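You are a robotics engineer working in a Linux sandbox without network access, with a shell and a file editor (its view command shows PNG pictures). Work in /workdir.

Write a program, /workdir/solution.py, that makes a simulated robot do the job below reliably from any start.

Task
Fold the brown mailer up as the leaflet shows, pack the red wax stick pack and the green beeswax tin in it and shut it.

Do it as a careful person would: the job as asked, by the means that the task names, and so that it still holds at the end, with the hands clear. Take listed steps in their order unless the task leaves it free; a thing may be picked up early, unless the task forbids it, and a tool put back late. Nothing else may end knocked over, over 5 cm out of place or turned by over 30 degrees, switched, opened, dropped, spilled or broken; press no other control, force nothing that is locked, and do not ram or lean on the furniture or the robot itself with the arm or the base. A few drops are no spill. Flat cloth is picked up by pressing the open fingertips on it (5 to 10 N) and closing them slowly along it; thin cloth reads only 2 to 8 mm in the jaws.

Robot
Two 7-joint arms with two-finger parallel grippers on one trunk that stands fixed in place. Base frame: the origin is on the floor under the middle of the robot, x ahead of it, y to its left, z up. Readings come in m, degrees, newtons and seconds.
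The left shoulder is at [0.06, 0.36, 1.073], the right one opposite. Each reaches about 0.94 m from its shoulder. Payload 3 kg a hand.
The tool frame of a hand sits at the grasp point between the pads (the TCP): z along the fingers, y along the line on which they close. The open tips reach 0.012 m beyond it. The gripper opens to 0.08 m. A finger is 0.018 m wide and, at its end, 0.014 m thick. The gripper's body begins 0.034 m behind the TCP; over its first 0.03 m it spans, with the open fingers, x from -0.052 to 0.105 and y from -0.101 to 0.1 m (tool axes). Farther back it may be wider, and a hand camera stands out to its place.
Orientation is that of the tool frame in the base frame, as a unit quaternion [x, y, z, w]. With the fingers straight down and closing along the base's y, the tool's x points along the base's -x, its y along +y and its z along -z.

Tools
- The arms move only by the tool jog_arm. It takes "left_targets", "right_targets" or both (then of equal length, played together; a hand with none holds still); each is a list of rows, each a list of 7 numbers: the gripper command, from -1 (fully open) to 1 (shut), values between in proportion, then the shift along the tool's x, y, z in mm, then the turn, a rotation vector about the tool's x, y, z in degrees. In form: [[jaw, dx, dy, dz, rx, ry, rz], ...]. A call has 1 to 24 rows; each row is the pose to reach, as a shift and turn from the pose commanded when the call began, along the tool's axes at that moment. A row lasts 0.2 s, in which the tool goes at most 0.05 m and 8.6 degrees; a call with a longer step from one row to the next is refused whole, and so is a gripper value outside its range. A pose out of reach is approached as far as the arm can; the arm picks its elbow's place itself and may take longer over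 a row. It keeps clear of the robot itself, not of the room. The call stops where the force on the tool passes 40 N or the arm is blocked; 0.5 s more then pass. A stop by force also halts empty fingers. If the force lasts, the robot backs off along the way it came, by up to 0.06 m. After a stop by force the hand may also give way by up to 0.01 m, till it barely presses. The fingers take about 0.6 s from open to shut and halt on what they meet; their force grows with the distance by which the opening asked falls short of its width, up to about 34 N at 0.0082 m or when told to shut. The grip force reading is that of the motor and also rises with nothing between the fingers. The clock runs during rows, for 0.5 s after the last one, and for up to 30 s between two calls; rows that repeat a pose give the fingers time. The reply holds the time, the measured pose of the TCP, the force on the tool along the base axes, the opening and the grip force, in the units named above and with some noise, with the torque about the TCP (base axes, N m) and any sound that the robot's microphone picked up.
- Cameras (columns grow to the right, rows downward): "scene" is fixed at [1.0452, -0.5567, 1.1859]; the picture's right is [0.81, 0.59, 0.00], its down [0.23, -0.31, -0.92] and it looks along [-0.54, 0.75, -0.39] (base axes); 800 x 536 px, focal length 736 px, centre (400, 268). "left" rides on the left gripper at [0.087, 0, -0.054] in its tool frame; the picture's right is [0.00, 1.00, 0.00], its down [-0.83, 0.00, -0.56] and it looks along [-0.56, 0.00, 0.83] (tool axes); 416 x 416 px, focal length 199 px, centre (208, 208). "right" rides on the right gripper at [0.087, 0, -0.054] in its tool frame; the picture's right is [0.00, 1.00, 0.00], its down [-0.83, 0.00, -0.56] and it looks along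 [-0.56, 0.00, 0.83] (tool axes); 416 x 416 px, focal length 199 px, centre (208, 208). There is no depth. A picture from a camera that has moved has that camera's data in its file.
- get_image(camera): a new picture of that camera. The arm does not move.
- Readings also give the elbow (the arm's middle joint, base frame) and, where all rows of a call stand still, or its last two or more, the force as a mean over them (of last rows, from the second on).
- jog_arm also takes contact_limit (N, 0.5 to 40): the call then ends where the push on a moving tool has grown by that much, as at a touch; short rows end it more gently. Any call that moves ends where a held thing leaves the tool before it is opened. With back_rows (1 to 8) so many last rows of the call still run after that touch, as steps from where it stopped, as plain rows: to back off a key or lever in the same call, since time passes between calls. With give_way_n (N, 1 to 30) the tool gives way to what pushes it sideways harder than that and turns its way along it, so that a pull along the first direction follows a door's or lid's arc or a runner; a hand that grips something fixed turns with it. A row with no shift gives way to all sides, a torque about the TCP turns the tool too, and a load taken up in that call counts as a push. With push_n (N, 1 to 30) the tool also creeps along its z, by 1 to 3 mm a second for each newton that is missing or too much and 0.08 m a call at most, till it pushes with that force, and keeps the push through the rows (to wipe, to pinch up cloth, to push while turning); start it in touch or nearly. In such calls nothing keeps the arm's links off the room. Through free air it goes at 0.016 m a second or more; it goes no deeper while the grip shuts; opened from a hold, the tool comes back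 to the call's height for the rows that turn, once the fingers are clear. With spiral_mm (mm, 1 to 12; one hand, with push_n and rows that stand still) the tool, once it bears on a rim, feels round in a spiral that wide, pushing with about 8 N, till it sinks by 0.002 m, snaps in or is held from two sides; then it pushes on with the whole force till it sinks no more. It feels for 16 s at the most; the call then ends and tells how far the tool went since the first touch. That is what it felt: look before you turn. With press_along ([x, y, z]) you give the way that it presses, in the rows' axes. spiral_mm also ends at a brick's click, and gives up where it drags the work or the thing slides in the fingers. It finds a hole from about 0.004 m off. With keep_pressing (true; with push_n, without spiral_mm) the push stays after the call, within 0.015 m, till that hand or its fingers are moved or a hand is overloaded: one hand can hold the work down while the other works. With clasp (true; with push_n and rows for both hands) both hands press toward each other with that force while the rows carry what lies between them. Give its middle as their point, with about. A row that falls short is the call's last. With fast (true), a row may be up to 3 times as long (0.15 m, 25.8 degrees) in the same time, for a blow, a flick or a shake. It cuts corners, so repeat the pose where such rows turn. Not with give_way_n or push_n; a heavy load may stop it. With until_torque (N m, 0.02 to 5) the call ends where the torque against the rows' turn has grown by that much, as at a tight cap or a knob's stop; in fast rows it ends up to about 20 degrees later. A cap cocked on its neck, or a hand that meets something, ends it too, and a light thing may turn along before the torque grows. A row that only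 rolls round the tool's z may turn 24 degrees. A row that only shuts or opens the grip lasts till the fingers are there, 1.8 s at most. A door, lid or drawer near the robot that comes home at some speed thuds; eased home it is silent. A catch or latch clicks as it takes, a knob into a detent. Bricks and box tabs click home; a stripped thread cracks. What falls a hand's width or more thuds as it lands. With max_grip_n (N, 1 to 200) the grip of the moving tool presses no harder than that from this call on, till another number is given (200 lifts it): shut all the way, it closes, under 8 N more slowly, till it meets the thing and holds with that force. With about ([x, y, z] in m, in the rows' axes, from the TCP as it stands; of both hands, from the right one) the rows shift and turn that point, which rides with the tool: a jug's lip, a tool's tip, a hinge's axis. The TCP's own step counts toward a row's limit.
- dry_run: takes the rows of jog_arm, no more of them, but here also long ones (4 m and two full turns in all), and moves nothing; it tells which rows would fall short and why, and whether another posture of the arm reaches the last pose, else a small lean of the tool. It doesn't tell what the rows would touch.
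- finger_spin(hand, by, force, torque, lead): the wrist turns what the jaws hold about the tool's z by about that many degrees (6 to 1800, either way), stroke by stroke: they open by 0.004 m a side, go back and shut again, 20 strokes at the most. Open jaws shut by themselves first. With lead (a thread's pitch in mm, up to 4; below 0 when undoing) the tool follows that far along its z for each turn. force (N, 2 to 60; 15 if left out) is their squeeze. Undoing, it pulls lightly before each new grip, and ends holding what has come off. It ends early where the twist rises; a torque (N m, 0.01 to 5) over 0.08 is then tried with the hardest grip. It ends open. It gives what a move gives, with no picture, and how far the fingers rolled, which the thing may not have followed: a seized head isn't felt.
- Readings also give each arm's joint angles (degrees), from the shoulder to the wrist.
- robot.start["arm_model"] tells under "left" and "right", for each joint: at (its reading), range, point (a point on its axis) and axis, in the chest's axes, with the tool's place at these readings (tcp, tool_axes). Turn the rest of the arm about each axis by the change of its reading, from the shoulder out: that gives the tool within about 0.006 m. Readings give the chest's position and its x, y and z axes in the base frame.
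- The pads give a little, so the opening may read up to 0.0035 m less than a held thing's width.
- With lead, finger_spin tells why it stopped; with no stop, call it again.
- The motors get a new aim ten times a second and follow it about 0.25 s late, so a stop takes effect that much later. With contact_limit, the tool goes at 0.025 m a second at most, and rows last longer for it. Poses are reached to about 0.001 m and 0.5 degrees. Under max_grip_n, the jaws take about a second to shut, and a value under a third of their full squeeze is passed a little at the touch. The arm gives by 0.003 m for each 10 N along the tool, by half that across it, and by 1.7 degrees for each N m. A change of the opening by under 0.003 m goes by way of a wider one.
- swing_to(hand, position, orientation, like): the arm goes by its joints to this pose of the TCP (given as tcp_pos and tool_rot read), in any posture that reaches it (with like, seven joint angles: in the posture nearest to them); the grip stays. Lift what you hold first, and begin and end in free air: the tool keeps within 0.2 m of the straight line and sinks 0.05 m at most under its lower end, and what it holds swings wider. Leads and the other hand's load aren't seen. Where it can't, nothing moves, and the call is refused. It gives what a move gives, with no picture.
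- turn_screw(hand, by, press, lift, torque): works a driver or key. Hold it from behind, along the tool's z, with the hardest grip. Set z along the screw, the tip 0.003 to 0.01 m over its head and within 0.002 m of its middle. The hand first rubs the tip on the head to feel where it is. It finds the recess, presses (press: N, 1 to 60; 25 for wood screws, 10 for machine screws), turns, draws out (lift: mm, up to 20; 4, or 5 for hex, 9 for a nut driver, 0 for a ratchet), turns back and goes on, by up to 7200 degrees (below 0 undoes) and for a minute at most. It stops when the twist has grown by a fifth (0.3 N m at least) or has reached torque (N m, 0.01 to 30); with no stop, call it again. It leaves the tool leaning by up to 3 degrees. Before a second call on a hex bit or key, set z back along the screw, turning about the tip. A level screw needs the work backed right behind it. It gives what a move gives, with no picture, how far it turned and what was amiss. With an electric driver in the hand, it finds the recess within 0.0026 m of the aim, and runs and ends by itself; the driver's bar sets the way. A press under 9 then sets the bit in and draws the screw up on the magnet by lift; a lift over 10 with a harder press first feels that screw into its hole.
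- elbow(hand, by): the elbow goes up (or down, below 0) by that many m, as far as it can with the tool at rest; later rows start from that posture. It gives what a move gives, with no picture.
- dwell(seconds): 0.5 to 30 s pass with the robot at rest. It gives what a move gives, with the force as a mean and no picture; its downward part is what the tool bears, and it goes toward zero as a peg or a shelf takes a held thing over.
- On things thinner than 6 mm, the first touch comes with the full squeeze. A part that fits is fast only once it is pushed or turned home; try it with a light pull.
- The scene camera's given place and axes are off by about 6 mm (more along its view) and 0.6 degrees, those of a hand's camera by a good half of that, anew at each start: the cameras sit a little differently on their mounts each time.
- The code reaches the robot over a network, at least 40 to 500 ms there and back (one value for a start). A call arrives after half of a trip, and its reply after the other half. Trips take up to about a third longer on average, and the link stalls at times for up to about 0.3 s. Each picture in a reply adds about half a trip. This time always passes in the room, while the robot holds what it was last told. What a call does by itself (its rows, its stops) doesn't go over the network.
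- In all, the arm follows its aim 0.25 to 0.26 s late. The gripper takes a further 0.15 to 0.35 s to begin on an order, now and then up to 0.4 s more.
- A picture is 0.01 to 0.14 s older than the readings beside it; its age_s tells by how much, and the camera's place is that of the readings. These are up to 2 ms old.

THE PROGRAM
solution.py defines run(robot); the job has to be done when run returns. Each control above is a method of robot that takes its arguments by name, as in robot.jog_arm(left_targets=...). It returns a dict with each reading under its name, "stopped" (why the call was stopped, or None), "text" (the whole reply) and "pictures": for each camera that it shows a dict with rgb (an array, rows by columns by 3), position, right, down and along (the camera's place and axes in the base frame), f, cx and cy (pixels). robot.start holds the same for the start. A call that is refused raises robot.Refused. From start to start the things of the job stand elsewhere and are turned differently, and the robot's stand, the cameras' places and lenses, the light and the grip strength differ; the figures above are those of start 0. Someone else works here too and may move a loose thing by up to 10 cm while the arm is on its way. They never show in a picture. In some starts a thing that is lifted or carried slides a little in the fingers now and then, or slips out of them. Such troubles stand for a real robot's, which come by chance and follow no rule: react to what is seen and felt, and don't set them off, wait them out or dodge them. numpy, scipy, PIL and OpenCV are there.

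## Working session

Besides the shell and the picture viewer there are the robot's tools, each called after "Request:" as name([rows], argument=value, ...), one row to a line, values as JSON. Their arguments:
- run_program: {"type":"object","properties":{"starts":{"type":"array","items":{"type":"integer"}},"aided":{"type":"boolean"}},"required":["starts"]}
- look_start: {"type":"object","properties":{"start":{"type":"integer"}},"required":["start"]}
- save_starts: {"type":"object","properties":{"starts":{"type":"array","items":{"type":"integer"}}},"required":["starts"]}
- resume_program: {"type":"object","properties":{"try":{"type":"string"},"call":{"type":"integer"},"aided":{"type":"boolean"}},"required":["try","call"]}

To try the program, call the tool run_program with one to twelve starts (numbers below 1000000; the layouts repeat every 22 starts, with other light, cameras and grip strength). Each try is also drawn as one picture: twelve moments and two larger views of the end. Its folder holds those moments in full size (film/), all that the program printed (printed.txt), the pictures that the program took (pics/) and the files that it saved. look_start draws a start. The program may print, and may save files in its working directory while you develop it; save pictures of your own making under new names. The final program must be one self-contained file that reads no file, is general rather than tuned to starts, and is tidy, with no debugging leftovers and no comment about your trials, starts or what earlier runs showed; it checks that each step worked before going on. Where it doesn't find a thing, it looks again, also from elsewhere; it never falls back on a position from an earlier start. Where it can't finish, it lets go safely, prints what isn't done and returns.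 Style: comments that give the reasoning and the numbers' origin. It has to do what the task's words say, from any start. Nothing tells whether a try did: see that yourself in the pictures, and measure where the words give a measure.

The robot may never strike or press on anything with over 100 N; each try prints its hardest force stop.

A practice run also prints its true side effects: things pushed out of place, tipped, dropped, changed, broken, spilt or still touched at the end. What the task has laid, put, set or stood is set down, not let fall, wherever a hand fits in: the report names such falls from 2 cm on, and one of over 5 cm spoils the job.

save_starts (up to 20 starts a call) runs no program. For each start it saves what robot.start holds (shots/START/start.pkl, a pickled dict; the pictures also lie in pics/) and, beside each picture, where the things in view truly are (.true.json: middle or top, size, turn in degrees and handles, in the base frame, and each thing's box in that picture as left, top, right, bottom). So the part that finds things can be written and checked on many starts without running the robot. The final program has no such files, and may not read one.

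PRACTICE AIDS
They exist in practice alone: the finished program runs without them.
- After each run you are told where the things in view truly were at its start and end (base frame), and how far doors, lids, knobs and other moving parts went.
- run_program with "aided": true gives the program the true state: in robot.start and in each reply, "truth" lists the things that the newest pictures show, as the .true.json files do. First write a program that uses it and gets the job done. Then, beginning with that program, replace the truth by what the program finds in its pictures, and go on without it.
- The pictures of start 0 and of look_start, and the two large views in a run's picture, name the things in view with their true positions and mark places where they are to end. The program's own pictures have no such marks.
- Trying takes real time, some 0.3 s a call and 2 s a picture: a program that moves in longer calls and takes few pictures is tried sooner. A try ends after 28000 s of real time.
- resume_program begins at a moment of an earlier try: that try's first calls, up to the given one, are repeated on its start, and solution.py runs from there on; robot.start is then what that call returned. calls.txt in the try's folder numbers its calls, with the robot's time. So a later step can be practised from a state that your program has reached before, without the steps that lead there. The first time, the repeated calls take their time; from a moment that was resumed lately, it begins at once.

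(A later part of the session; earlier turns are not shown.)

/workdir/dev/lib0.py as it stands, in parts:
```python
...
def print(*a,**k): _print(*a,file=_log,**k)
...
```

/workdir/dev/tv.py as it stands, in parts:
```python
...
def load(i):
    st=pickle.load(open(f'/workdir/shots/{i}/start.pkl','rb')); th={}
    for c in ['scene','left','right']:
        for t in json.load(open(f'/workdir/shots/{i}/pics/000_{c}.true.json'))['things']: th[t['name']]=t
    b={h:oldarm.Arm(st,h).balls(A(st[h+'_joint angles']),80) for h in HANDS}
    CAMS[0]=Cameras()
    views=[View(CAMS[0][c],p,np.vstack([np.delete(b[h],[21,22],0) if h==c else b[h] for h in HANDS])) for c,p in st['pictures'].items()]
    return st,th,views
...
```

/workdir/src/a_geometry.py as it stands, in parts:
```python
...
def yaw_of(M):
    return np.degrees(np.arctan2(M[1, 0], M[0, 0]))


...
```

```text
Trouble: the mailer cannot be moved
Trouble: the mailer cannot be moved
Trouble: the mailer cannot be moved
Trouble: the mailer cannot be moved
Trouble: the mailer cannot be moved
Trouble: the mailer cannot be moved
Trouble: the mailer cannot be moved
Trouble: the mailer cannot be moved
Trouble: the mailer cannot be moved
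Trouble: the mailer cannot be moved
Stopped: there is no room to work on the mailer. Not done: folding the right wing, folding the left wing, folding the lid, packing the wax stick pack, packing the beeswax tin

start 2023: the program ran to its end; ended at 1135 s after 599 calls; force stops 0; side effects: none; picture: runs/095_start2023/film.png
truly, at the start (base frame, m): brown mailer middle [0.349, -0.148, 0.741], turned -90.0 degrees; red wax stick pack middle [0.558, 0.105, 0.748], turned 6.0 degrees; brown mailer inside top [0.353, -0.148, 0.743], turned -90.0 degrees; green beeswax tin middle [0.359, 0.142, 0.749], turned 43.0 degrees; brown mailer right lid wing middle [0.511, -0.247, 0.741], turned to 0.0 degrees (shut 90.0, open 0.0); brown mailer right back ear middle [0.43, -0.256, 0.741], turned to 0.0 degrees (shut 90.0, open 0.0); brown mailer right inner wall middle [0.349, -0.334, 0.741], turned to -0.0 degrees (shut 90.0, open 0.0); brown mailer right wall top middle [0.349, -0.301, 0.741], turned to -0.0 degrees (shut 90.0, open 0.0); thin shelf board middle [0.595, -0.501, 0.789], turned 0.0 degrees; brown mailer right outer wall middle [0.349, -0.267, 0.741], turned to -0.0 degrees (shut 90.0, open 0.0); brown mailer lid middle [0.511, -0.148, 0.741], turned to -0.0 degrees (shut 90.0, open 0.0); brown mailer back wall middle [0.431, -0.148, 0.741], turned to -0.0 degrees (shut 90.0, open 0.0); thin shelf board middle [0.595, -0.543, 0.789], turned 0.0 degrees; brown mailer tuck flap middle [0.588, -0.148, 0.741], turned to -0.0 degrees (shut 90.0, open 0.0); brown mailer left lid wing middle [0.511, -0.049, 0.741], turned to 0.0 degrees (shut 90.0, open 0.0); brown mailer right front ear middle [0.268, -0.256, 0.741], turned to -0.0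 degrees (shut 90.0, open 0.0)
truly, at the end (base frame, m): brown mailer middle [0.56, 0.03, 0.741], turned -95.0 degrees; thin shelf board middle [0.595, -0.501, 0.789], turned 0.0 degrees; brown mailer left wall top middle [0.567, 0.115, 0.803], turned to 87.4 degrees (shut 90.0, open 0.0); thin shelf board middle [0.595, -0.543, 0.789], turned 0.0 degrees; brown mailer left outer wall middle [0.567, 0.118, 0.772], turned to 89.5 degrees (shut 90.0, open 0.0); brown mailer left inner wall middle [0.567, 0.111, 0.773], turned to 91.9 degrees (shut 90.0, open 0.0); thin shelf board middle [0.595, -0.585, 0.789], turned 0.0 degrees; brown mailer right wall top middle [0.554, -0.055, 0.802], turned to 91.8 degrees (shut 90.0, open 0.0); brown mailer right outer wall middle [0.553, -0.058, 0.772], turned to 89.6 degrees (shut 90.0, open 0.0); brown mailer front wall middle [0.509, 0.034, 0.772], turned to 89.2 degrees (shut 90.0, open 0.0); brown mailer right inner wall middle [0.554, -0.051, 0.773], turned to 87.6 degrees (shut 90.0, open 0.0); scalloped partition middle [0.595, -0.627, 0.789], turned 90.0 degrees; brown mailer lid middle [0.561, 0.03, 0.8], turned to 91.4 degrees (shut 90.0, open 0.0); mailer leaflet middle [0.772, -0.167, 0.887], turned -88.0 degrees
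truly, parts that move: brown mailer right lid wing turns from 90 (shut) to 0 (open) degrees: 0 at the start, 0 to 171.9 on the way, 100.9 at the end; brown mailer right back ear turns from 90 (shut) to 0 (open) degrees: 0 at the start, -35.5 to 163.2 on the way, 89.4 at the end; brown mailer right inner wall turns from 90 (shut) to 0 (open) degrees: -0 at the start, -0 to 138.1 on the way, 87.6 at the end; brown mailer right wall top turns from 90 (shut) to 0 (open) degrees: -0 at the start, -0.9 to 94 on the way, 91.8 at the end; brown mailer right outer wall turns from 90 (shut) to 0 (open) degrees: -0 at the start, -0.1 to 90.5 on the way, 89.6 at the end; brown mailer lid turns from 90 (shut) to 0 (open) degrees: -0 at the start, -2.5 to 91.4 on the way, 91.4 at the end; brown mailer back wall turns from 90 (shut) to 0 (open) degrees: -0 at the start, -0.1 to 150.2 on the way, 91.2 at the end; brown mailer tuck flap turns from 90 (shut) to 0 (open) degrees: -0 at the start, -0 to 115.6 on the way, 88.2 at the end

start 2008: the program ran to its end; ended at 1057 s after 584 calls; force stops 0; side effects: none; picture: runs/095_start2008/film.png
truly, at the start (base frame, m): brown mailer middle [0.555, -0.023, 0.741], turned -59.0 degrees; red wax stick pack middle [0.342, 0.098, 0.748], turned -3.0 degrees; brown mailer inside top [0.558, -0.021, 0.743], turned -59.0 degrees; green beeswax tin middle [0.581, 0.214, 0.749], turned -33.0 degrees; brown mailer right front ear middle [0.541, -0.156, 0.741], turned to -0.0 degrees (shut 90.0, open 0.0); brown mailer right wall top middle [0.633, -0.154, 0.741], turned to -0.0 degrees (shut 90.0, open 0.0); brown mailer right inner wall middle [0.65, -0.182, 0.741], turned to -0.0 degrees (shut 90.0, open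 0.0); brown mailer right outer wall middle [0.616, -0.125, 0.741], turned to -0.0 degrees (shut 90.0, open 0.0); mailer leaflet middle [0.764, 0.24, 0.887], turned -40.0 degrees; brown mailer front wall middle [0.485, -0.065, 0.741], turned to 0.0 degrees (shut 90.0, open 0.0); brown mailer right back ear middle [0.679, -0.074, 0.741], turned to 0.0 degrees (shut 90.0, open 0.0); brown mailer left lid wing middle [0.644, 0.146, 0.741], turned to 0.0 degrees (shut 90.0, open 0.0); brown mailer left inner wall middle [0.46, 0.137, 0.741], turned to -0.0 degrees (shut 90.0, open 0.0); brown mailer left back ear middle [0.569, 0.111, 0.741], turned to 0.0 degrees (shut 90.0, open 0.0); brown mailer back wall middle [0.625, 0.019, 0.741], turned to -0.0 degrees (shut 90.0, open 0.0); brown mailer left wall top middle [0.477, 0.109, 0.741], turned to -0.0 degrees (shut 90.0, open 0.0)
truly, at the end (base frame, m): brown mailer middle [0.573, -0.045, 0.741], turned -70.0 degrees; brown mailer right wall top middle [0.603, -0.125, 0.803], turned to 86.4 degrees (shut 90.0, open 0.0); brown mailer right outer wall middle [0.604, -0.128, 0.772], turned to 89.6 degrees (shut 90.0, open 0.0); brown mailer right inner wall middle [0.601, -0.122, 0.773], turned to 93.0 degrees (shut 90.0, open 0.0); brown mailer front wall middle [0.525, -0.063, 0.772], turned to 89.5 degrees (shut 90.0, open 0.0); brown mailer tuck flap middle [0.527, -0.062, 0.771], turned to 87.9 degrees (shut 90.0, open 0.0); brown mailer left wall top middle [0.544, 0.035, 0.802], turned to 92.6 degrees (shut 90.0, open 0.0); mailer leaflet middle [0.764, 0.24, 0.887], turned -40.0 degrees; brown mailer lid middle [0.574, -0.045, 0.8], turned to 91.7 degrees (shut 90.0, open 0.0); brown mailer left outer wall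 middle [0.543, 0.038, 0.772], turned to 89.6 degrees (shut 90.0, open 0.0); brown mailer left inner wall middle [0.545, 0.031, 0.773], turned to 86.7 degrees (shut 90.0, open 0.0)
truly, parts that move: brown mailer right front ear turns from 90 (shut) to 0 (open) degrees: -0 at the start, -36.3 to 160.6 on the way, 89.4 at the end; brown mailer right wall top turns from 90 (shut) to 0 (open) degrees: -0 at the start, -1 to 88.5 on the way, 86.4 at the end; brown mailer right inner wall turns from 90 (shut) to 0 (open) degrees: -0 at the start, -0 to 138.6 on the way, 93 at the end; brown mailer right outer wall turns from 90 (shut) to 0 (open) degrees: -0 at the start, -0.1 to 90.5 on the way, 89.6 at the end; brown mailer front wall turns from 90 (shut) to 0 (open) degrees: 0 at the start, 0 to 150.6 on the way, 89.5 at the end; brown mailer right back ear turns from 90 (shut) to 0 (open) degrees: 0 at the start, -37.4 to 159.1 on the way, 89.4 at the end; brown mailer left lid wing turns from 90 (shut) to 0 (open) degrees: 0 at the start, 0 to 172 on the way, 101 at the end; brown mailer left inner wall turns from 90 (shut) to 0 (open) degrees: -0 at the start, -0 to 136.9 on the way, 86.7 at the end
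Trouble: the mailer is out of reach

start 2016: the program ran to its end; ended at 910 s after 549 calls; force stops 0; side effects: none; picture: runs/095_start2016/film.png
truly, at the start (base frame, m): brown mailer middle [0.472, -0.136, 0.741], turned -105.0 degrees; red wax stick pack middle [0.666, 0.086, 0.748], turned 42.0 degrees; brown mailer inside top [0.475, -0.137, 0.743], turned -105.0 degrees; green beeswax tin middle [0.551, 0.126, 0.749], turned -138.0 degrees; brown mailer right wall top middle [0.432, -0.284, 0.741], turned to -0.0 degrees (shut 90.0, open 0.0); brown mailer right outer wall middle [0.441, -0.251, 0.741], turned to -0.0 degrees (shut 90.0, open 0.0); brown mailer right inner wall middle [0.423, -0.316, 0.741], turned to -0.0 degrees (shut 90.0, open 0.0); brown mailer right back ear middle [0.521, -0.261, 0.741], turned to 0.0 degrees (shut 90.0, open 0.0); brown mailer right front ear middle [0.366, -0.219, 0.741], turned to -0.0 degrees (shut 90.0, open 0.0); brown mailer left inner wall middle [0.52, 0.043, 0.741], turned to -0.0 degrees (shut 90.0, open 0.0); brown mailer right lid wing middle [0.603, -0.274, 0.741], turned to 0.0 degrees (shut 90.0, open 0.0); brown mailer back wall middle [0.551, -0.158, 0.741], turned to -0.0 degrees (shut 90.0, open 0.0); brown mailer left wall top middle [0.511, 0.011, 0.741], turned to -0.0 degrees (shut 90.0, open 0.0); brown mailer front wall middle [0.393, -0.115, 0.741], turned to 0.0 degrees (shut 90.0, open 0.0); brown mailer lid middle [0.628, -0.179, 0.741], turned to -0.0 degrees (shut 90.0, open 0.0); brown mailer left outer wall middle [0.503, -0.021, 0.741], turned to -0.0 degrees (shut 90.0, open 0.0)
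truly, at the end (base frame, m): brown mailer middle [0.568, -0.059, 0.741], turned -90.0 degrees; brown mailer right wall top middle [0.568, -0.144, 0.803], turned to 84.4 degrees (shut 90.0, open 0.0); brown mailer right outer wall middle [0.568, -0.148, 0.772], turned to 89.6 degrees (shut 90.0, open 0.0); brown mailer right inner wall middle [0.568, -0.14, 0.774], turned to 94.9 degrees (shut 90.0, open 0.0); brown mailer front wall middle [0.517, -0.059, 0.772], turned to 89.2 degrees (shut 90.0, open 0.0); brown mailer lid middle [0.569, -0.059, 0.8], turned to 91.4 degrees (shut 90.0, open 0.0); thin shelf board middle [0.695, -0.501, 0.789], turned 0.0 degrees; brown mailer left wall top middle [0.569, 0.026, 0.802], turned to 93.4 degrees (shut 90.0, open 0.0); thin shelf board middle [0.695, -0.543, 0.789], turned 0.0 degrees; brown mailer left outer wall middle [0.569, 0.03, 0.772], turned to 89.6 degrees (shut 90.0, open 0.0); brown mailer left inner wall middle [0.569, 0.022, 0.772], turned to 85.9 degrees (shut 90.0, open 0.0); thin shelf board middle [0.695, -0.585, 0.789], turned 0.0 degrees
truly, parts that move: brown mailer right wall top turns from 90 (shut) to 0 (open) degrees: -0 at the start, -0.9 to 87.4 on the way, 84.4 at the end; brown mailer right outer wall turns from 90 (shut) to 0 (open) degrees: -0 at the start, -0.1 to 90.5 on the way, 89.6 at the end; brown mailer right inner wall turns from 90 (shut) to 0 (open) degrees: -0 at the start, -0 to 138 on the way, 94.9 at the end; brown mailer right back ear turns from 90 (shut) to 0 (open) degrees: 0 at the start, -27.8 to 157.8 on the way, 89.4 at the end; brown mailer right front ear turns from 90 (shut) to 0 (open) degrees: -0 at the start, -28.1 to 160.4 on the way, 89.4 at the end;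 brown mailer left inner wall turns from 90 (shut) to 0 (open) degrees: -0 at the start, -0 to 138.1 on the way, 85.9 at the end; brown mailer right lid wing turns from 90 (shut) to 0 (open) degrees: 0 at the start, 0 to 172 on the way, 100.5 at the end; brown mailer back wall turns from 90 (shut) to 0 (open) degrees: -0 at the start, -0 to 148.2 on the way, 91.2 at the end
```

```bash
cd /workdir; tail -60 runs/095_start2022/log.txt | cut -c1-220; grep -h "3/4" runs/095*/log.txt | grep -o "[lr]ow=[3-9][0-9]" | tr '\n' ' '; grep -B6 -A25 "STOP.*limit" runs/095_start2003/log.txt | cut -c1-200
```

```text
[447] 762s dragged l(-146,12,38|-1,0,0)  box(-60,-3,-20)
  <44> see brown q0.96,381 err(0.3,-0.1,0.4)
  <45> see red q0.98,83 err(0.1,1.9,0.5)
[455] == pick_up m17 ['right', 180] [ 530. -368.   95.] real 1512
  routes [('left', 58, 70, 0), ('right', 60, 0, 0)]
  <46> see red q0.99,120 err(-0.6,0.5,-0.1)
  <47> see red q1.00,120 err(-0.2,0.9,0.5)
[468] 781s grip 43.4 r(-8.8,0.7,6.0|-0,0,-0) lwt=78 box(330,-103,156)
[469] 783s grip 43.4 r(-8.4,0.8,106|1,0,-0)  box(330,-103,156)
[469] == lay_in m14 ['right', -1] [ 606.  -31. -110.] real 1533
  routes [('right', 48, 0, 140)]
  [470] STOP stopped (right hand): the held thing left the tool; the commanded pose is now the measured one
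TROUBLE stopped (right hand): the held thing left the tool; the commanded pose is now the measured one
  <48> see brown q0.90,498 err(1.4,0.6,0.5)
  <48> see green q0.96,69 err(-5.4,-2.9,-0.0) BIG
  <49> see red q0.99,131 err(0.2,1.5,-1.6)
  <49> see green q0.96,69 err(-5.4,-3.1,-0.0) BIG
TROUBLE the mailer cannot be moved
  routes [('left', 270, 0, 0), ('right', 116, 0, 0)]
  <50> see brown q0.93,328 err(1.5,1.3,0.6)
  <51> see red q0.99,130 err(-0.5,1.8,-1.1)
TROUBLE the mailer cannot be moved
  routes [('left', 270, 0, 0), ('right', 160, 0, 0)]
  <52> see brown q0.92,323 err(1.5,1.2,0.6)
  <53> see red q0.98,129 err(-0.5,2.1,-1.4)
TROUBLE the mailer cannot be moved
  routes [('left', 270, 0, 0), ('right', 160, 0, 0)]
  <54> see brown q0.92,328 err(1.5,1.2,0.5)
  <55> see red q0.99,130 err(-0.3,1.7,-1.1)
TROUBLE the mailer cannot be moved
  routes [('left', 270, 0, 0), ('right', 160, 0, 0)]
  <56> see brown q0.92,327 err(1.5,1.2,0.6)
  <57> see red q0.98,129 err(-0.5,2.0,-1.4)
TROUBLE the mailer cannot be moved
  routes [('left', 270, 0, 0), ('right', 160, 0, 0)]
  <58> see brown q0.93,330 err(1.4,1.2,0.5)
  <59> see red q0.99,130 err(-0.4,1.7,-1.3)
TROUBLE the mailer cannot be moved
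  routes [('left', 270, 0, 0), ('right', 160, 0, 0)]
  <60> see brown q0.93,329 err(1.5,1.2,0.5)
  <61> see red q0.99,130 err(-0.2,1.8,-1.3)
TROUBLE the mailer cannot be moved
  routes [('left', 270, 0, 0), ('right', 160, 0, 0)]
  <62> see brown q0.93,329 err(1.4,1.1,0.5)
  <63> see red q0.98,129 err(-0.4,2.0,-1.5)
TROUBLE the mailer cannot be moved
  routes [('left', 270, 0, 0), ('right', 160, 0, 0)]
  <64> see brown q0.95,334 err(1.4,1.2,0.5)
  <65> see red q0.99,130 err(-0.4,1.7,-1.2)
TROUBLE the mailer cannot be moved
  routes [('left', 270, 0, 0), ('right', 160, 0, 0)]
  <66> see brown q0.95,332 err(1.4,1.2,0.5)
  <67> see red q0.98,129 err(-0.3,1.9,-1.5)
TROUBLE the mailer cannot be moved
  routes [('left', 270, 0, 0), ('right', 160, 0, 0)]
  <68> see brown q0.95,333 err(1.4,1.1,0.5)
  <69> see red q0.98,129 err(-0.2,2.0,-1.5)
GAVE UP Stop('there is no room to work on the mailer')
[560] 833s END  box(-0,0,-0)
real 1646 cpu 66
low=82 row=61 low=66 row=87 low=68 low=76 row=61 low=68 row=63 low=64 row=60 row=67 low=68 row=62 low=68 row=63 low=69 row=63 low=69 row=65 low=69 row=58 low=67 row=60 low=70 row=60   routes [('left', 103, 0, 0), ('right', 64, 0, 0)]
  <11> see brown q0.78,328 err(-0.2,-0.4,-0.3)
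[92] 150s squeeze 6.2 l(0.2,-121,0.6|-2,-13,3) r(-1.3,7.9,5.9|5,4,20)  box(0,0,0)
[94] 154s toggled l(-0.2,-109,35|1,-15,5) r(-1.9,9.6,6.0|1,8,18) F=34 box(-0,3,0)
[95] 157s let go l(-45,-124,9.5|1,0,1) r(-1.9,9.5,6.0|2,7,20) F=18 box(-0,3,0)
[97] 164s 134 l(-44,-29,31|-1,-3,1) r(-2.0,9.4,6.0|1,7,19) F=132 box(-0,3,0)
  [99] STOP stopped in row 2 (right hand): limit at 40 N 
  <12> see brown q0.78,356 err(0.3,1.4,-0.1) F69/70
[104] 172s after l(-1.4,-120,130|1,0,-1) r(2.3,102,131|0,0,-1) F=70 box(-2,1,0)
[104] == drag_by_front m17 ['right', 1] [ 536.   13. -131.] real 572
  routes [('left', 87, 0, 0), ('right', 65, 0, 0)]
  <13> see brown q0.86,370 err(-0.1,1.9,-0.4)
  <13> see red q1.00,40 err(1.8,-9.3,-2.4) BIG
[112] 188s dragged r(63,-42,39|-0,-0,-0) F=68 box(35,24,1) t1
  <14> see brown q0.93,371 err(-0.6,1.9,-0.4)
  <14> see red q1.00,39 err(1.5,-8.2,-3.0) BIG
[117] CHECKPOINT 1
[117] == start_back m20 ['left'] [ 533.  -30. -130.] real 606
  routes [('right', 74, 0, 0), ('left', 91, 0, 0)]
  <15> see brown q0.75,278 err(-0.6,1.8,-0.2)
[134] 223s squeeze 5.2 l(0.3,-62,0.5|-3,-14,4) r(-1.0,99,7.1|4,3,20) F=101 box(-0,-1,0)
[136] 227s toggled l(-0.3,-47,50|-3,-11,5) r(-1.5,101,6.9|2,7,18) F=77 box(-1,0,0) t29
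[138] 234s 78 l(-0.1,21,99|-0,-2,-0) r(-1.6,101,7.4|3,6,20) F=71 B=-7 lid=8 box(0,0,0) t76
  <16> see brown q0.68,289 moved err(-0.2,1.3,-0.1) B-0/-0 tilt34/34
  <16> see green q0.89,32 err(-4.1,2.0,0.0) BIG
[143] 240s after l(-0.3,-118,221|0,0,-1) r(-1.1,161,221|-1,1,-0) B=-0 lid=1 box(-1,-1,0) t34
[143] CHECKPOINT 2
[143] == raise_back m22 ['right', -1, 1] [ 534.  -29. -130.] real 702
  routes [('left', 37, 0, 0), ('right', 84, 0, 0)]
  <17> see brown q0.88,279 err(0.1,0.9,-0.0)
[154] 261s side l(-177,7.5,5.8|1,-9,22) r(0.3,200,241|0,0,0) B=32 box(-0,-0,0)
[158] 274s 126 l(-177,7.8,5.8|1,-8,22) r(0.6,-67,141|-0,0,1) B=128 lid=7 T=2 box(-0,-0,0)
```

View /workdir/runs/095_start2022/film.png

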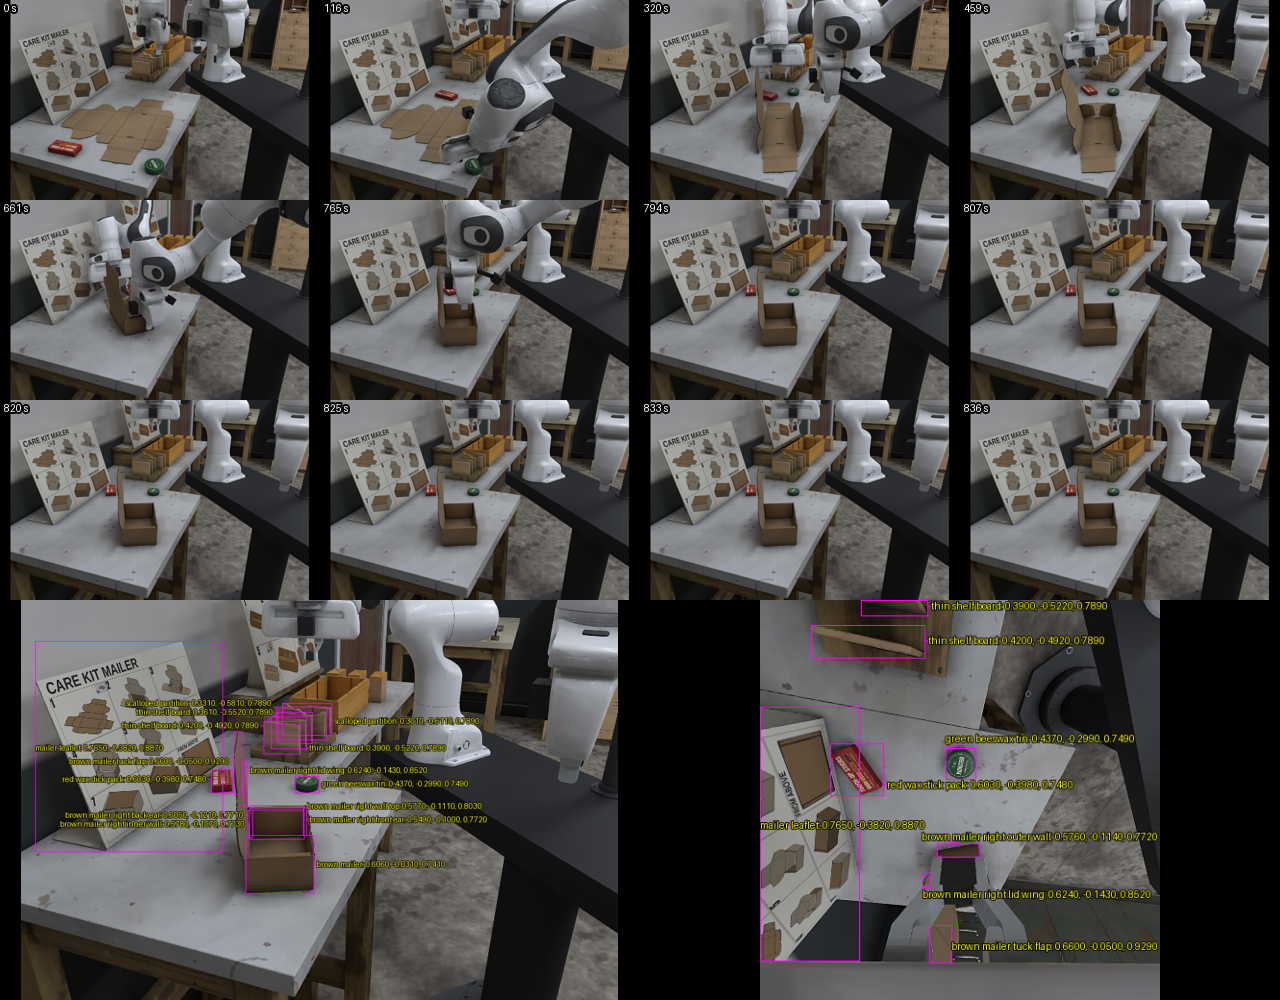

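```bash
cd /workdir && for f in $(grep -l "TROUBLE.*left the tool" runs/0[7-9]*/log.txt); do echo "== $f"; grep -B5 -A3 "TROUBLE.*left the tool" $f | cut -c1-170; done | head -150; sed -n 462,475p runs/095_start2022/calls.txt; ls runs/095_start2022
```

```text
== runs/078_start18/log.txt
  routes [('left', 131, 0, 0), ('right', 69, 0, 0)]
  <5> see green q1.00,108 err(0.1,0.3,0.0)
  <6> see green q1.00,104 err(0.2,0.0,0.0)
[52] 112s grip 52.5 r(0.3,-0.3,6.2|-0,0,0)  box(287,-14,37)
  [53] STOP stopped in row 10 (right hand): the held thing left the tool; the commanded pose is now the measured one
TROUBLE stopped in row 10 (right hand): the held thing left the tool; the commanded pose is now the measured one
  <7> see brown q0.96,360 err(0.5,-0.4,0.5)
  <8> see green q0.98,106 err(0.3,0.1,0.0)
[63] == set_aside m14 ['right', 0, 0, 75] [486. 100. -45.] real 337
== runs/078_start19/log.txt
[455] 794s grip 52.2 l(-0.2,0.7,105|-0,-0,-0)  box(253,-263,-24)
[455] == lay_in m14 ['left', -1] [582. -61. -71.] real 1525
  routes [('left', 39, 70, 210)]
  [457] heard: thud
  [457] STOP stopped (left hand): the held thing left the tool; the commanded pose is now the measured one
TROUBLE stopped (left hand): the held thing left the tool; the commanded pose is now the measured one
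  <46> see brown q0.94,409 err(-0.3,1.2,-0.7)
  <47> see green q1.00,54 err(-1.3,1.5,-0.0)
[464] == drag_by_side m17 ['left', -1] [582. -60. -71.] real 1548
== runs/078_start3/log.txt
[419] 766s grip 43.3 l(7.5,-1.1,105|0,-0,0)  box(257,153,37)
[419] == lay_in m14 ['left', -1] [602.  63. -75.] real 1468
  routes [('left', 35, 70, 210)]
  [421] heard: thud
  [421] STOP stopped (left hand): the held thing left the tool; the commanded pose is now the measured one
TROUBLE stopped (left hand): the held thing left the tool; the commanded pose is now the measured one
  <41> see brown q0.89,412 err(-0.7,3.7,0.2)
  <42> see red q0.99,124 err(1.2,-2.1,0.6)
[428] == drag_by_side m22 ['right', 1] [603.  64. -75.] real 1487
== runs/078_start6/log.txt
[459] 820s grip 43.5 l(99,222,370|-1,-0,0) r(8.2,-0.2,106|-0,-1,-0)  box(-121,-296,-109)
[459] == lay_in m12 ['right', -1] [575. -44. -70.] real 1669
  routes [('right', 42, 0, 140), ('left', 73, 140, 0)]
  [460] heard: thud
  [460] STOP stopped (right hand): the held thing left the tool; the commanded pose is now the measured one
TROUBLE stopped (right hand): the held thing left the tool; the commanded pose is now the measured one
  <43> see brown q0.98,283 err(0.7,-0.0,-0.3) lwt90/78
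  <44> see red q0.97,159 err(-0.2,0.2,-0.1)
[467] == set_aside m12 ['left', 0, 32, 75] [546. 127. -67.] real 1691
== runs/086_start64/log.txt
  routes [('left', 57, 70, 0), ('right', 56, 0, 70)]
  <46> see red q0.99,131 err(0.2,-0.6,-0.2)
  <47> see red q1.00,129 err(-0.2,-0.2,-0.2)
[472] 940s grip 43.5 r(8.1,-0.0,6.1|0,0,0) lwt=80 liw=99 box(296,-177,142)
  [473] STOP stopped in row 5 (right hand): the held thing left the tool; the commanded pose is now the measured one
TROUBLE stopped in row 5 (right hand): the held thing left the tool; the commanded pose is now the measured one
  <48> see brown q0.92,269 err(2.3,0.9,0.3)
  <49> see red q0.99,131 err(0.1,-0.4,0.5)
  <50> see red q0.99,131 err(0.2,-0.4,0.5)
== runs/095_start2019/log.txt
  routes [('left', 68, 0, 140), ('right', 94, 0, 0)]
  <8> see red q0.96,190 err(-0.6,0.6,-0.3)
  <9> see red q0.92,160 err(-1.2,0.6,-0.3)
[68] 102s grip 43.6 l(-49,-383,368|0,0,0) r(9.4,-0.4,7.2|-0,0,0)  box(224,269,103)
  [69] STOP stopped in row 9 (right hand): the held thing left the tool; the commanded pose is now the measured one
TROUBLE stopped in row 9 (right hand): the held thing left the tool; the commanded pose is now the measured one
  <10> see brown q0.93,292 err(-0.0,1.9,-0.2)
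  <11> see red q0.95,178 err(-1.1,0.3,-0.2)
[79] == set_aside m38 ['right', 180, 32, 30] [ 636.  172. -139.] real 420
--
  routes [('right', 45, 140, 70)]
  <57> see green q0.86,66 err(0.1,-0.1,-0.0)
  <58> see green q0.83,58 err(0.0,-0.2,-0.0)
[559] 901s grip 52.5 r(-0.7,-1.0,6.9|-0,-0,-0)  box(-349,76,-25)
  [560] STOP stopped in row 5 (right hand): the held thing left the tool; the commanded pose is now the measured one
TROUBLE stopped in row 5 (right hand): the held thing left the tool; the commanded pose is now the measured one
  <59> see brown q0.97,501 err(-0.9,1.0,0.1)
  <60> see green q0.86,67 err(0.3,0.4,-0.0)
  <61> see green q0.86,67 err(0.3,0.3,-0.0)
== runs/095_start2022/log.txt
[468] 781s grip 43.4 r(-8.8,0.7,6.0|-0,0,-0) lwt=78 box(330,-103,156)
[469] 783s grip 43.4 r(-8.4,0.8,106|1,0,-0)  box(330,-103,156)
[469] == lay_in m14 ['right', -1] [ 606.  -31. -110.] real 1533
  routes [('right', 48, 0, 140)]
  [470] STOP stopped (right hand): the held thing left the tool; the commanded pose is now the measured one
TROUBLE stopped (right hand): the held thing left the tool; the commanded pose is now the measured one
  <48> see brown q0.90,498 err(1.4,0.6,0.5)
  <48> see green q0.96,69 err(-5.4,-2.9,-0.0) BIG
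  <49> see red q0.99,131 err(0.2,1.5,-1.6)
462 775.2 s jog_arm
463 775.3 s get_image
464 775.5 s get_image
465 775.8 s get_image
466 776.8 s jog_arm
467 778.8 s jog_arm
468 781.1 s jog_arm
469 782.8 s jog_arm
470 785.1 s swing_to
471 786.7 s dwell
472 786.8 s get_image
473 787.1 s get_image
474 787.3 s get_image
475 788.0 s get_image
calls.txt
cp0.pkl
cp1.pkl
cp10.pkl
cp11.pkl
cp2.pkl
cp3.pkl
cp4.pkl
cp5.pkl
cp6.pkl
cp7.pkl
cp8.pkl
cp9.pkl
film
film.png
log.txt
pics
printed.txt
recs.pkl
solution.py
```

```bash
cd /workdir/dev && cat > /tmp/a.py <<'EOF'
import sys,pickle; sys.path.insert(0,'/workdir/src')
from h_job import *
np.set_printoptions(precision=1,suppress=True,linewidth=200)
R=pickle.load(open('/workdir/runs/095_start2022/recs.pkl','rb'))
for i in (45,46,47,48,49):
    r=R[i]; M=r['hands']['right']; print(i,r['n'],M[:3,3],yaw_of(M),M[:3,2],{k:(v['centre'],v['yaw'],v['tilt']) for k,v in r['things'].items() if 'red' in k or 'leaflet' in k})
print([ (r['things'].get('mailer leaflet') or {}).get('centre') for r in R][::6])
for s,(a,b) in {'078_start19':(45,47),'078_start3':(40,42),'078_start6':(42,44)}.items():
    R=pickle.load(open(f'/workdir/runs/{s}/recs.pkl','rb'))
    for i in range(a,b+1):
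        r=R[i]; print(s,i,{h:r['hands'][h][:3,3] for h in HANDS} if 'hands' in r else '',{k[:3]:(v['centre'],v['yaw'],v['tilt']) for k,v in r['things'].items() if 'red' in k or 'green' in k})
EOF
python3 /tmp/a.py; cat ../runs/078_start19/printed.txt; ls ../runs/078_start19; ls /workdir; ls /workdir/runs/095_start2022/film
```

```text
45 455 [ 405.  -345.2 1009.8] -125.07554562786888 [ 0.  0. -1.] {'red wax stick pack': ([0.528, -0.368, 0.748], -86.0, 0), 'mailer leaflet': ([0.765, -0.382, 0.887], -134.0, 0)}
46 461 [ 531.  -375.6  856.6] -85.54208582704595 [-0.  0. -1.] {'red wax stick pack': ([0.528, -0.368, 0.748], -86.0, 0), 'mailer leaflet': ([0.765, -0.382, 0.887], -134.0, 0)}
47 465 [ 528.  -375.   780.5] -86.11148213277617 [ 0.  0. -1.] {'red wax stick pack': ([0.528, -0.368, 0.748], -86.0, 0), 'mailer leaflet': ([0.765, -0.382, 0.887], -134.0, 0)}
48 474 [ 624.5 -356.2 1125.1] -129.96558101317137 [ 0.4 -0.1 -0.9] {'red wax stick pack': ([0.603, -0.398, 0.748], -104.0, 0), 'mailer leaflet': ([0.765, -0.382, 0.887], -134.0, 0)}
49 477 [ 624.5 -356.2 1125.1] -129.96558101317137 [ 0.4 -0.1 -0.9] {'red wax stick pack': ([0.603, -0.398, 0.748], -104.0, 0), 'mailer leaflet': ([0.765, -0.382, 0.887], -134.0, 0)}
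[None, [0.765, -0.382, 0.887], [0.765, -0.382, 0.887], [0.765, -0.382, 0.887], [0.765, -0.382, 0.887], [0.765, -0.382, 0.887], [0.765, -0.382, 0.887], [0.765, -0.382, 0.887], [0.765, -0.382, 0.887], [0.765, -0.382, 0.887], [0.765, -0.382, 0.887], [0.765, -0.382, 0.887]]
078_start19 45 {'left': array([595.1, 304.1, 779.5]), 'right': array([ 404.9, -345.2, 1009.9])} {'red': ([0.572, -0.028, 0.751], 19.0, 0), 'gre': ([0.594, 0.303, 0.749], 51.0, 0)}
078_start19 46 {'left': array([ 621.6,   -2.2, 1045.2]), 'right': array([ 405. , -345.1, 1009.9])} {'red': ([0.572, -0.028, 0.751], 19.0, 0), 'gre': ([0.638, 0.062, 0.749], -147.0, 0)}
078_start19 47 {'left': array([ 621.6,   -2.2, 1045.2]), 'right': array([ 405. , -345.1, 1009.9])} {'red': ([0.572, -0.028, 0.751], 19.0, 0), 'gre': ([0.638, 0.062, 0.749], -147.0, 0)}
078_start3 40 {'left': array([554.2, 351. , 779.6]), 'right': array([ 405.1, -345.1, 1010.1])} {'red': ([0.554, 0.358, 0.748], 68.0, 0), 'gre': ([0.451, 0.297, 0.749], 139.0, 0)}
078_start3 41 {'left': array([ 587.9,   94.6, 1078.6]), 'right': array([ 405., -345., 1010.])} {'red': ([0.581, 0.208, 0.748], 97.0, 180), 'gre': ([0.451, 0.297, 0.749], 139.0, 0)}
078_start3 42 {'left': array([ 587.9,   94.6, 1078.6]), 'right': array([ 405., -345., 1010.])} {'red': ([0.581, 0.208, 0.748], 97.0, 180), 'gre': ([0.451, 0.297, 0.749], 139.0, 0)}
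078_start6 42 {'left': array([ 414.8,  495.1, 1110.5]), 'right': array([486.7, 265.1, 779.7])} {'red': ([0.48, 0.26, 0.748], 40.0, 0), 'gre': ([0.586, 0.24, 0.749], -33.0, 0)}
078_start6 43 {'left': array([ 415.1,  495. , 1110.3]), 'right': array([ 559.9,   44.7, 1004.1])} {'red': ([0.546, 0.127, 0.748], -67.0, 0), 'gre': ([0.586, 0.24, 0.749], -33.0, 0)}
078_start6 44 {'left': array([ 415.1,  495. , 1110.3]), 'right': array([ 559.9,   44.7, 1004.1])} {'red': ([0.546, 0.127, 0.748], -67.0, 0), 'gre': ([0.586, 0.24, 0.749], -33.0, 0)}
Trouble: the mailer is out of reach
Trouble: stopped (left hand): the held thing left the tool; the commanded pose is now the measured one
calls.txt
cp0.pkl
cp1.pkl
cp10.pkl
cp11.pkl
cp12.pkl
cp13.pkl
cp14.pkl
cp2.pkl
cp3.pkl
cp4.pkl
cp5.pkl
cp6.pkl
cp7.pkl
cp8.pkl
cp9.pkl
film.png
log.txt
printed.txt
recs.pkl
solution.py
__pycache__
dev
pics
runs
shots
solution.py
src
start0
00_0s.png
01_116s.png
02_320s.png
03_459s.png
04_661s.png
05_765s.png
06_794s.png
07_807s.png
08_820s.png
09_825s.png
10_833s.png
11_836s.png
```

```bash
cd /workdir; for s in 1022 1023 1028 1031; do echo $s; cat runs/087_start$s/printed.txt; done; grep -l "left the tool" runs/*/printed.txt
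```

```text
1022
Trouble: stopped (left hand): the held thing left the tool; the commanded pose is now the measured one
1023
Trouble: the wax stick pack is not where it was
Trouble: the mailer cannot be moved
Trouble: stopped in row 5 (left hand): the held thing left the tool; the commanded pose is now the measured one
1028
Trouble: the hand has no hold on it
Trouble: stopped (left hand): the held thing left the tool; the commanded pose is now the measured one
1031
Trouble: stopped in row 22 (left hand): the held thing left the tool; the commanded pose is now the measured one
Trouble: the beeswax tin is not where it was
runs/078_start18/printed.txt
runs/078_start19/printed.txt
runs/078_start3/printed.txt
runs/078_start6/printed.txt
runs/085_start33/printed.txt
runs/086_start64/printed.txt
runs/087_start1022/printed.txt
runs/087_start1023/printed.txt
runs/087_start1028/printed.txt
runs/087_start1031/printed.txt
runs/095_start2019/printed.txt
runs/095_start2022/printed.txt
```

```bash
cd /workdir && cat dev/fake.py; grep -n "def lerp" -A12 src/a_geometry.py; grep -n "def wrap" -A4 src/a_geometry.py; grep -n "def block_gap" -A14 src/a_geometry.py
```

```text
"""Kinematic stand-in for the job's planning, offline."""
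import sys,os; os.chdir('/tmp'); sys.path.insert(0,'/workdir/dev')
import main,h_job,e_steps
from main import *
import tp
class F(DRig):
    def pose(s,h): return s.cmd[h] if hasattr(s,'cmd') else super().pose(h)
    def joints(s,h): return s.q[h]
    def width(s,h): return s.held.width-1 if s.held else s.open[h] if hasattr(s,'open') else 80
    def force(s,h): return A([0,0,3.])
    def jog(s,rows,**k):
        for h,ps in rows.items():
            for M in ps:
                s.q[h],e=s.arms[h].inverse(s.q[h],M)
                if e>4: s.short=max(s.short,e)
            s.cmd[h]=ps[-1]
    def press(s,*a,**k): pass
    def dwell(s,t): pass
    def st(s,*a): pass
    def record(s,*a,**k): pass
    def checkpoint(s,n): pass
    def take(s,r): return r
    def note(s,*a):
        if verbose or 'TROUBLE' in a[0]: print(*a)
        if 'aside' in a[0]: s.out.append(a[0].split()[1][0]+'('+','.join(a[0].split()[3::2])+')')
        if 'routes' in a[0] and any(r[1]<10 for r in a[1]): s.out.append('!'+str(min(r[1] for r in a[1])))
    def begin(s,step,M,margin,way):
        s.drawn.append((step.__name__,[(t.colour,list(t.slabs().values())) for t in (s.box,*s.goods)]))
        s.out.append(''.join(w[:2] for w in step.__name__.split('_'))+f'{margin:.0f}'+('*' if step.__name__[:2] in('dr','sl') else ''))
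        if verbose: print('==',step.__name__,round(margin),[a if isinstance(a,(str,int,tuple)) else A([*a[:2,3],yaw_of(a)]).round() for a in (M,*way) if isinstance(a,(str,int,tuple)) or np.shape(a)==(4,4)])
verbose=sys.argv[1]=='v'
e_steps.latch=lambda *a:0
def track(g,thing,views,expect={},**k):
    thing.state.update(expect); return True
def latch(g,*a): g.clicks+=1
h_job.track=track; h_job.slid=lambda *a:0; h_job.glance=lambda g:[]; h_job.survey=lambda g:0; e_steps.latch=latch
for i in map(int,sys.argv[2:]):
    o=tp.setup(i); r=o.robot; r.Refused=KeyError; g=F(r); g.q={h:o.joints(h) for h in HANDS}; g.table,g.fixed,g.box,g.goods=o.table,o.fixed,o.box,o.goods; g.out=[]; g.drawn=[]; g.short=0; g.stages=make_stages(); g.lastheld=None
    if os.environ.get('DIST'):
        rng=np.random.default_rng(int(os.environ['DIST'])*100+i); M=g.box.pose
        for _ in range(200):
            a,d=rng.uniform(0,360),rng.uniform(60,100); g.box.put_at(T((d*cd(a),d*sd(a),0))@M@T(R=rot_z(rng.uniform(-15,15)))); b=carried(g.box.pose,outline_balls({}))
            if inside_table(g,apply(g.box.pose,[(0,50,0)]))>90 and block_gap(g.fixed[:3]+[x for t in g.goods for x in t.blocks()],b)>2: break
        else: g.box.put_at(M)
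        g.out.append(str(A([*(g.box.pose-M)[:2,3],g.box['x'],g.box['y'],g.box['yaw']]).round()))
    if os.environ.get('NOISE'):
        rng=np.random.default_rng(int(os.environ['NOISE'])*100+i); n=rng.normal
        g.table=T((n()*4,n()*4,0))@g.table@T(R=rot_z(n()*.8)); g.fixed=fence(T((n()*3,n()*3,0))@tp.tables[i][0]@T(R=rot_z(n()*.7)),g.table)
        t=g.goods[rng.integers(2)]; mate,=(x for x in g.goods if x is not t); M=t.pose
        for _ in range(200 if rng.random()<.7 else 0):
            a,d=rng.uniform(0,360),rng.uniform(70,100); t.put_at(T((d*cd(a),d*sd(a),0))@M@T(R=rot_z(rng.uniform(-10,10)))); b=apply(t.pose,rim_of(t,10))
            if inside_table(g,b)>8 and block_gap(g.fixed[:3]+g.box.blocks()+mate.blocks(),np.c_[b,np.zeros(len(b))])>6: g.out.append(t.colour+str((t.pose-M)[:2,3].round())); break
        else: t.put_at(M)
    def swing(hand,position,like,orientation): g.q[hand]=A(like); g.cmd[hand]=g.arms[hand].forward(A(like))[0]
    r.swing_to=lambda **k: swing(**k) or {'stopped':None}; t=time.time()
    try: g.out+=[str(int(go(g,stations(g,a)))) for a in(65,135)]; g.to_pack=list(g.goods); do_job(g)
    except (Stop,Amiss) as e: g.out.append(repr(e)); g.drawn.append(('end',[(t.colour,list(t.slabs().values())) for t in (g.box,*g.goods)])); g.out.append(str([A([*s.place[:2,3],yaw_of(s.place)]).round().tolist() for s in g.stages if s.place is not None]))
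    print(i,*g.out,f'short {g.short:.0f} {time.time()-t:.0f}s',flush=True)
    im=np.full((270,280,3),255,np.uint8); px=lambda p:np.round((apply(inv(g.table),p)[:,:2]*(1,-1)+(420,380))/3).astype(np.int32)
    cv2.polylines(im,[px(apply(g.table,[(a*305,b*285,0) for a,b in((1,1),(1,-1),(-1,-1),(-1,1))]))],1,(0,0,0)); cv2.polylines(im,[px(apply(tp.tables[i][0],[(-210,0,0),(210,0,0),(210,120,0),(-210,120,0)]))],1,(0,0,0))
    for k,(n,ts) in enumerate(g.drawn):
        for c,slabs in ts:
            col={'red':(0,0,255),'green':(0,160,0)}.get(c) or ((190,190,190) if k==0 else {'start_back':(255,120,0),'crease_front':(0,140,220),'fold_wing':(200,0,200),'end':(0,0,0)}.get(n))
            for F_,o_,_ in slabs if col else []: cv2.polylines(im,[px(apply(F_,np.c_[o_,np.zeros(len(o_))]))],1,col)
    for sy in(360,-360): cv2.circle(im,tuple(px(A([[60,sy,0]]))[0].tolist()),755//3,(200,200,0))
    cv2.putText(im,str(i),(2,16),0,.6,(0,0,0),2); cv2.imwrite(f'/tmp/plan{i}.png',im)
107:def lerp(a, b, t):
108-    turn = Rotation.from_matrix(a[:3, :3].T @ b[:3, :3]).as_rotvec()
109-    return T(a[:3, 3] * (1 - t) + b[:3, 3] * t, a[:3, :3] @ Rotation.from_rotvec(t * turn).as_matrix())
110-
111-
112-def gap(a, b):
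113-    """Distance and angle between two poses."""
114-    cos = np.clip((np.sum(a[:3, :3] * b[:3, :3]) - 1) / 2, -1, 1)
115-    return np.linalg.norm(a[:3, 3] - b[:3, 3]), np.degrees(np.arccos(cos))
116-
117-
118-def grid(xs, ys, z=0.0):
119-    X, Y = np.meshgrid(xs, ys, indexing='ij')
48:def wrap(a, period=360):
49-    return (a + period / 2) % period - period / 2
50-
51-
52-def other(hand):
130:def block_gap(blocks, balls):
131-    """Least gap between spheres and blocks; a block is a frame and its half sizes."""
132-    if not blocks:
133-        return np.inf
134-    F, half = map(A, zip(*blocks))
135-    balls = balls.reshape(-1, 4)
136-    p = np.abs((balls[:, :3] - F[:, None, :3, 3]) @ F[:, :3, :3]) - half[:, None]
137-    return (np.linalg.norm(np.maximum(p, 0), axis=-1) + np.minimum(p.max(-1), 0) - balls[:, 3]).min()
138-
139-
140-def crossed(blocks, start, rays):
141-    """For each block, which of the segments from start pass through it."""
142-    if not blocks:
143-        return np.zeros((0, len(rays)), bool)
144-    F, half = map(A, zip(*blocks))
```

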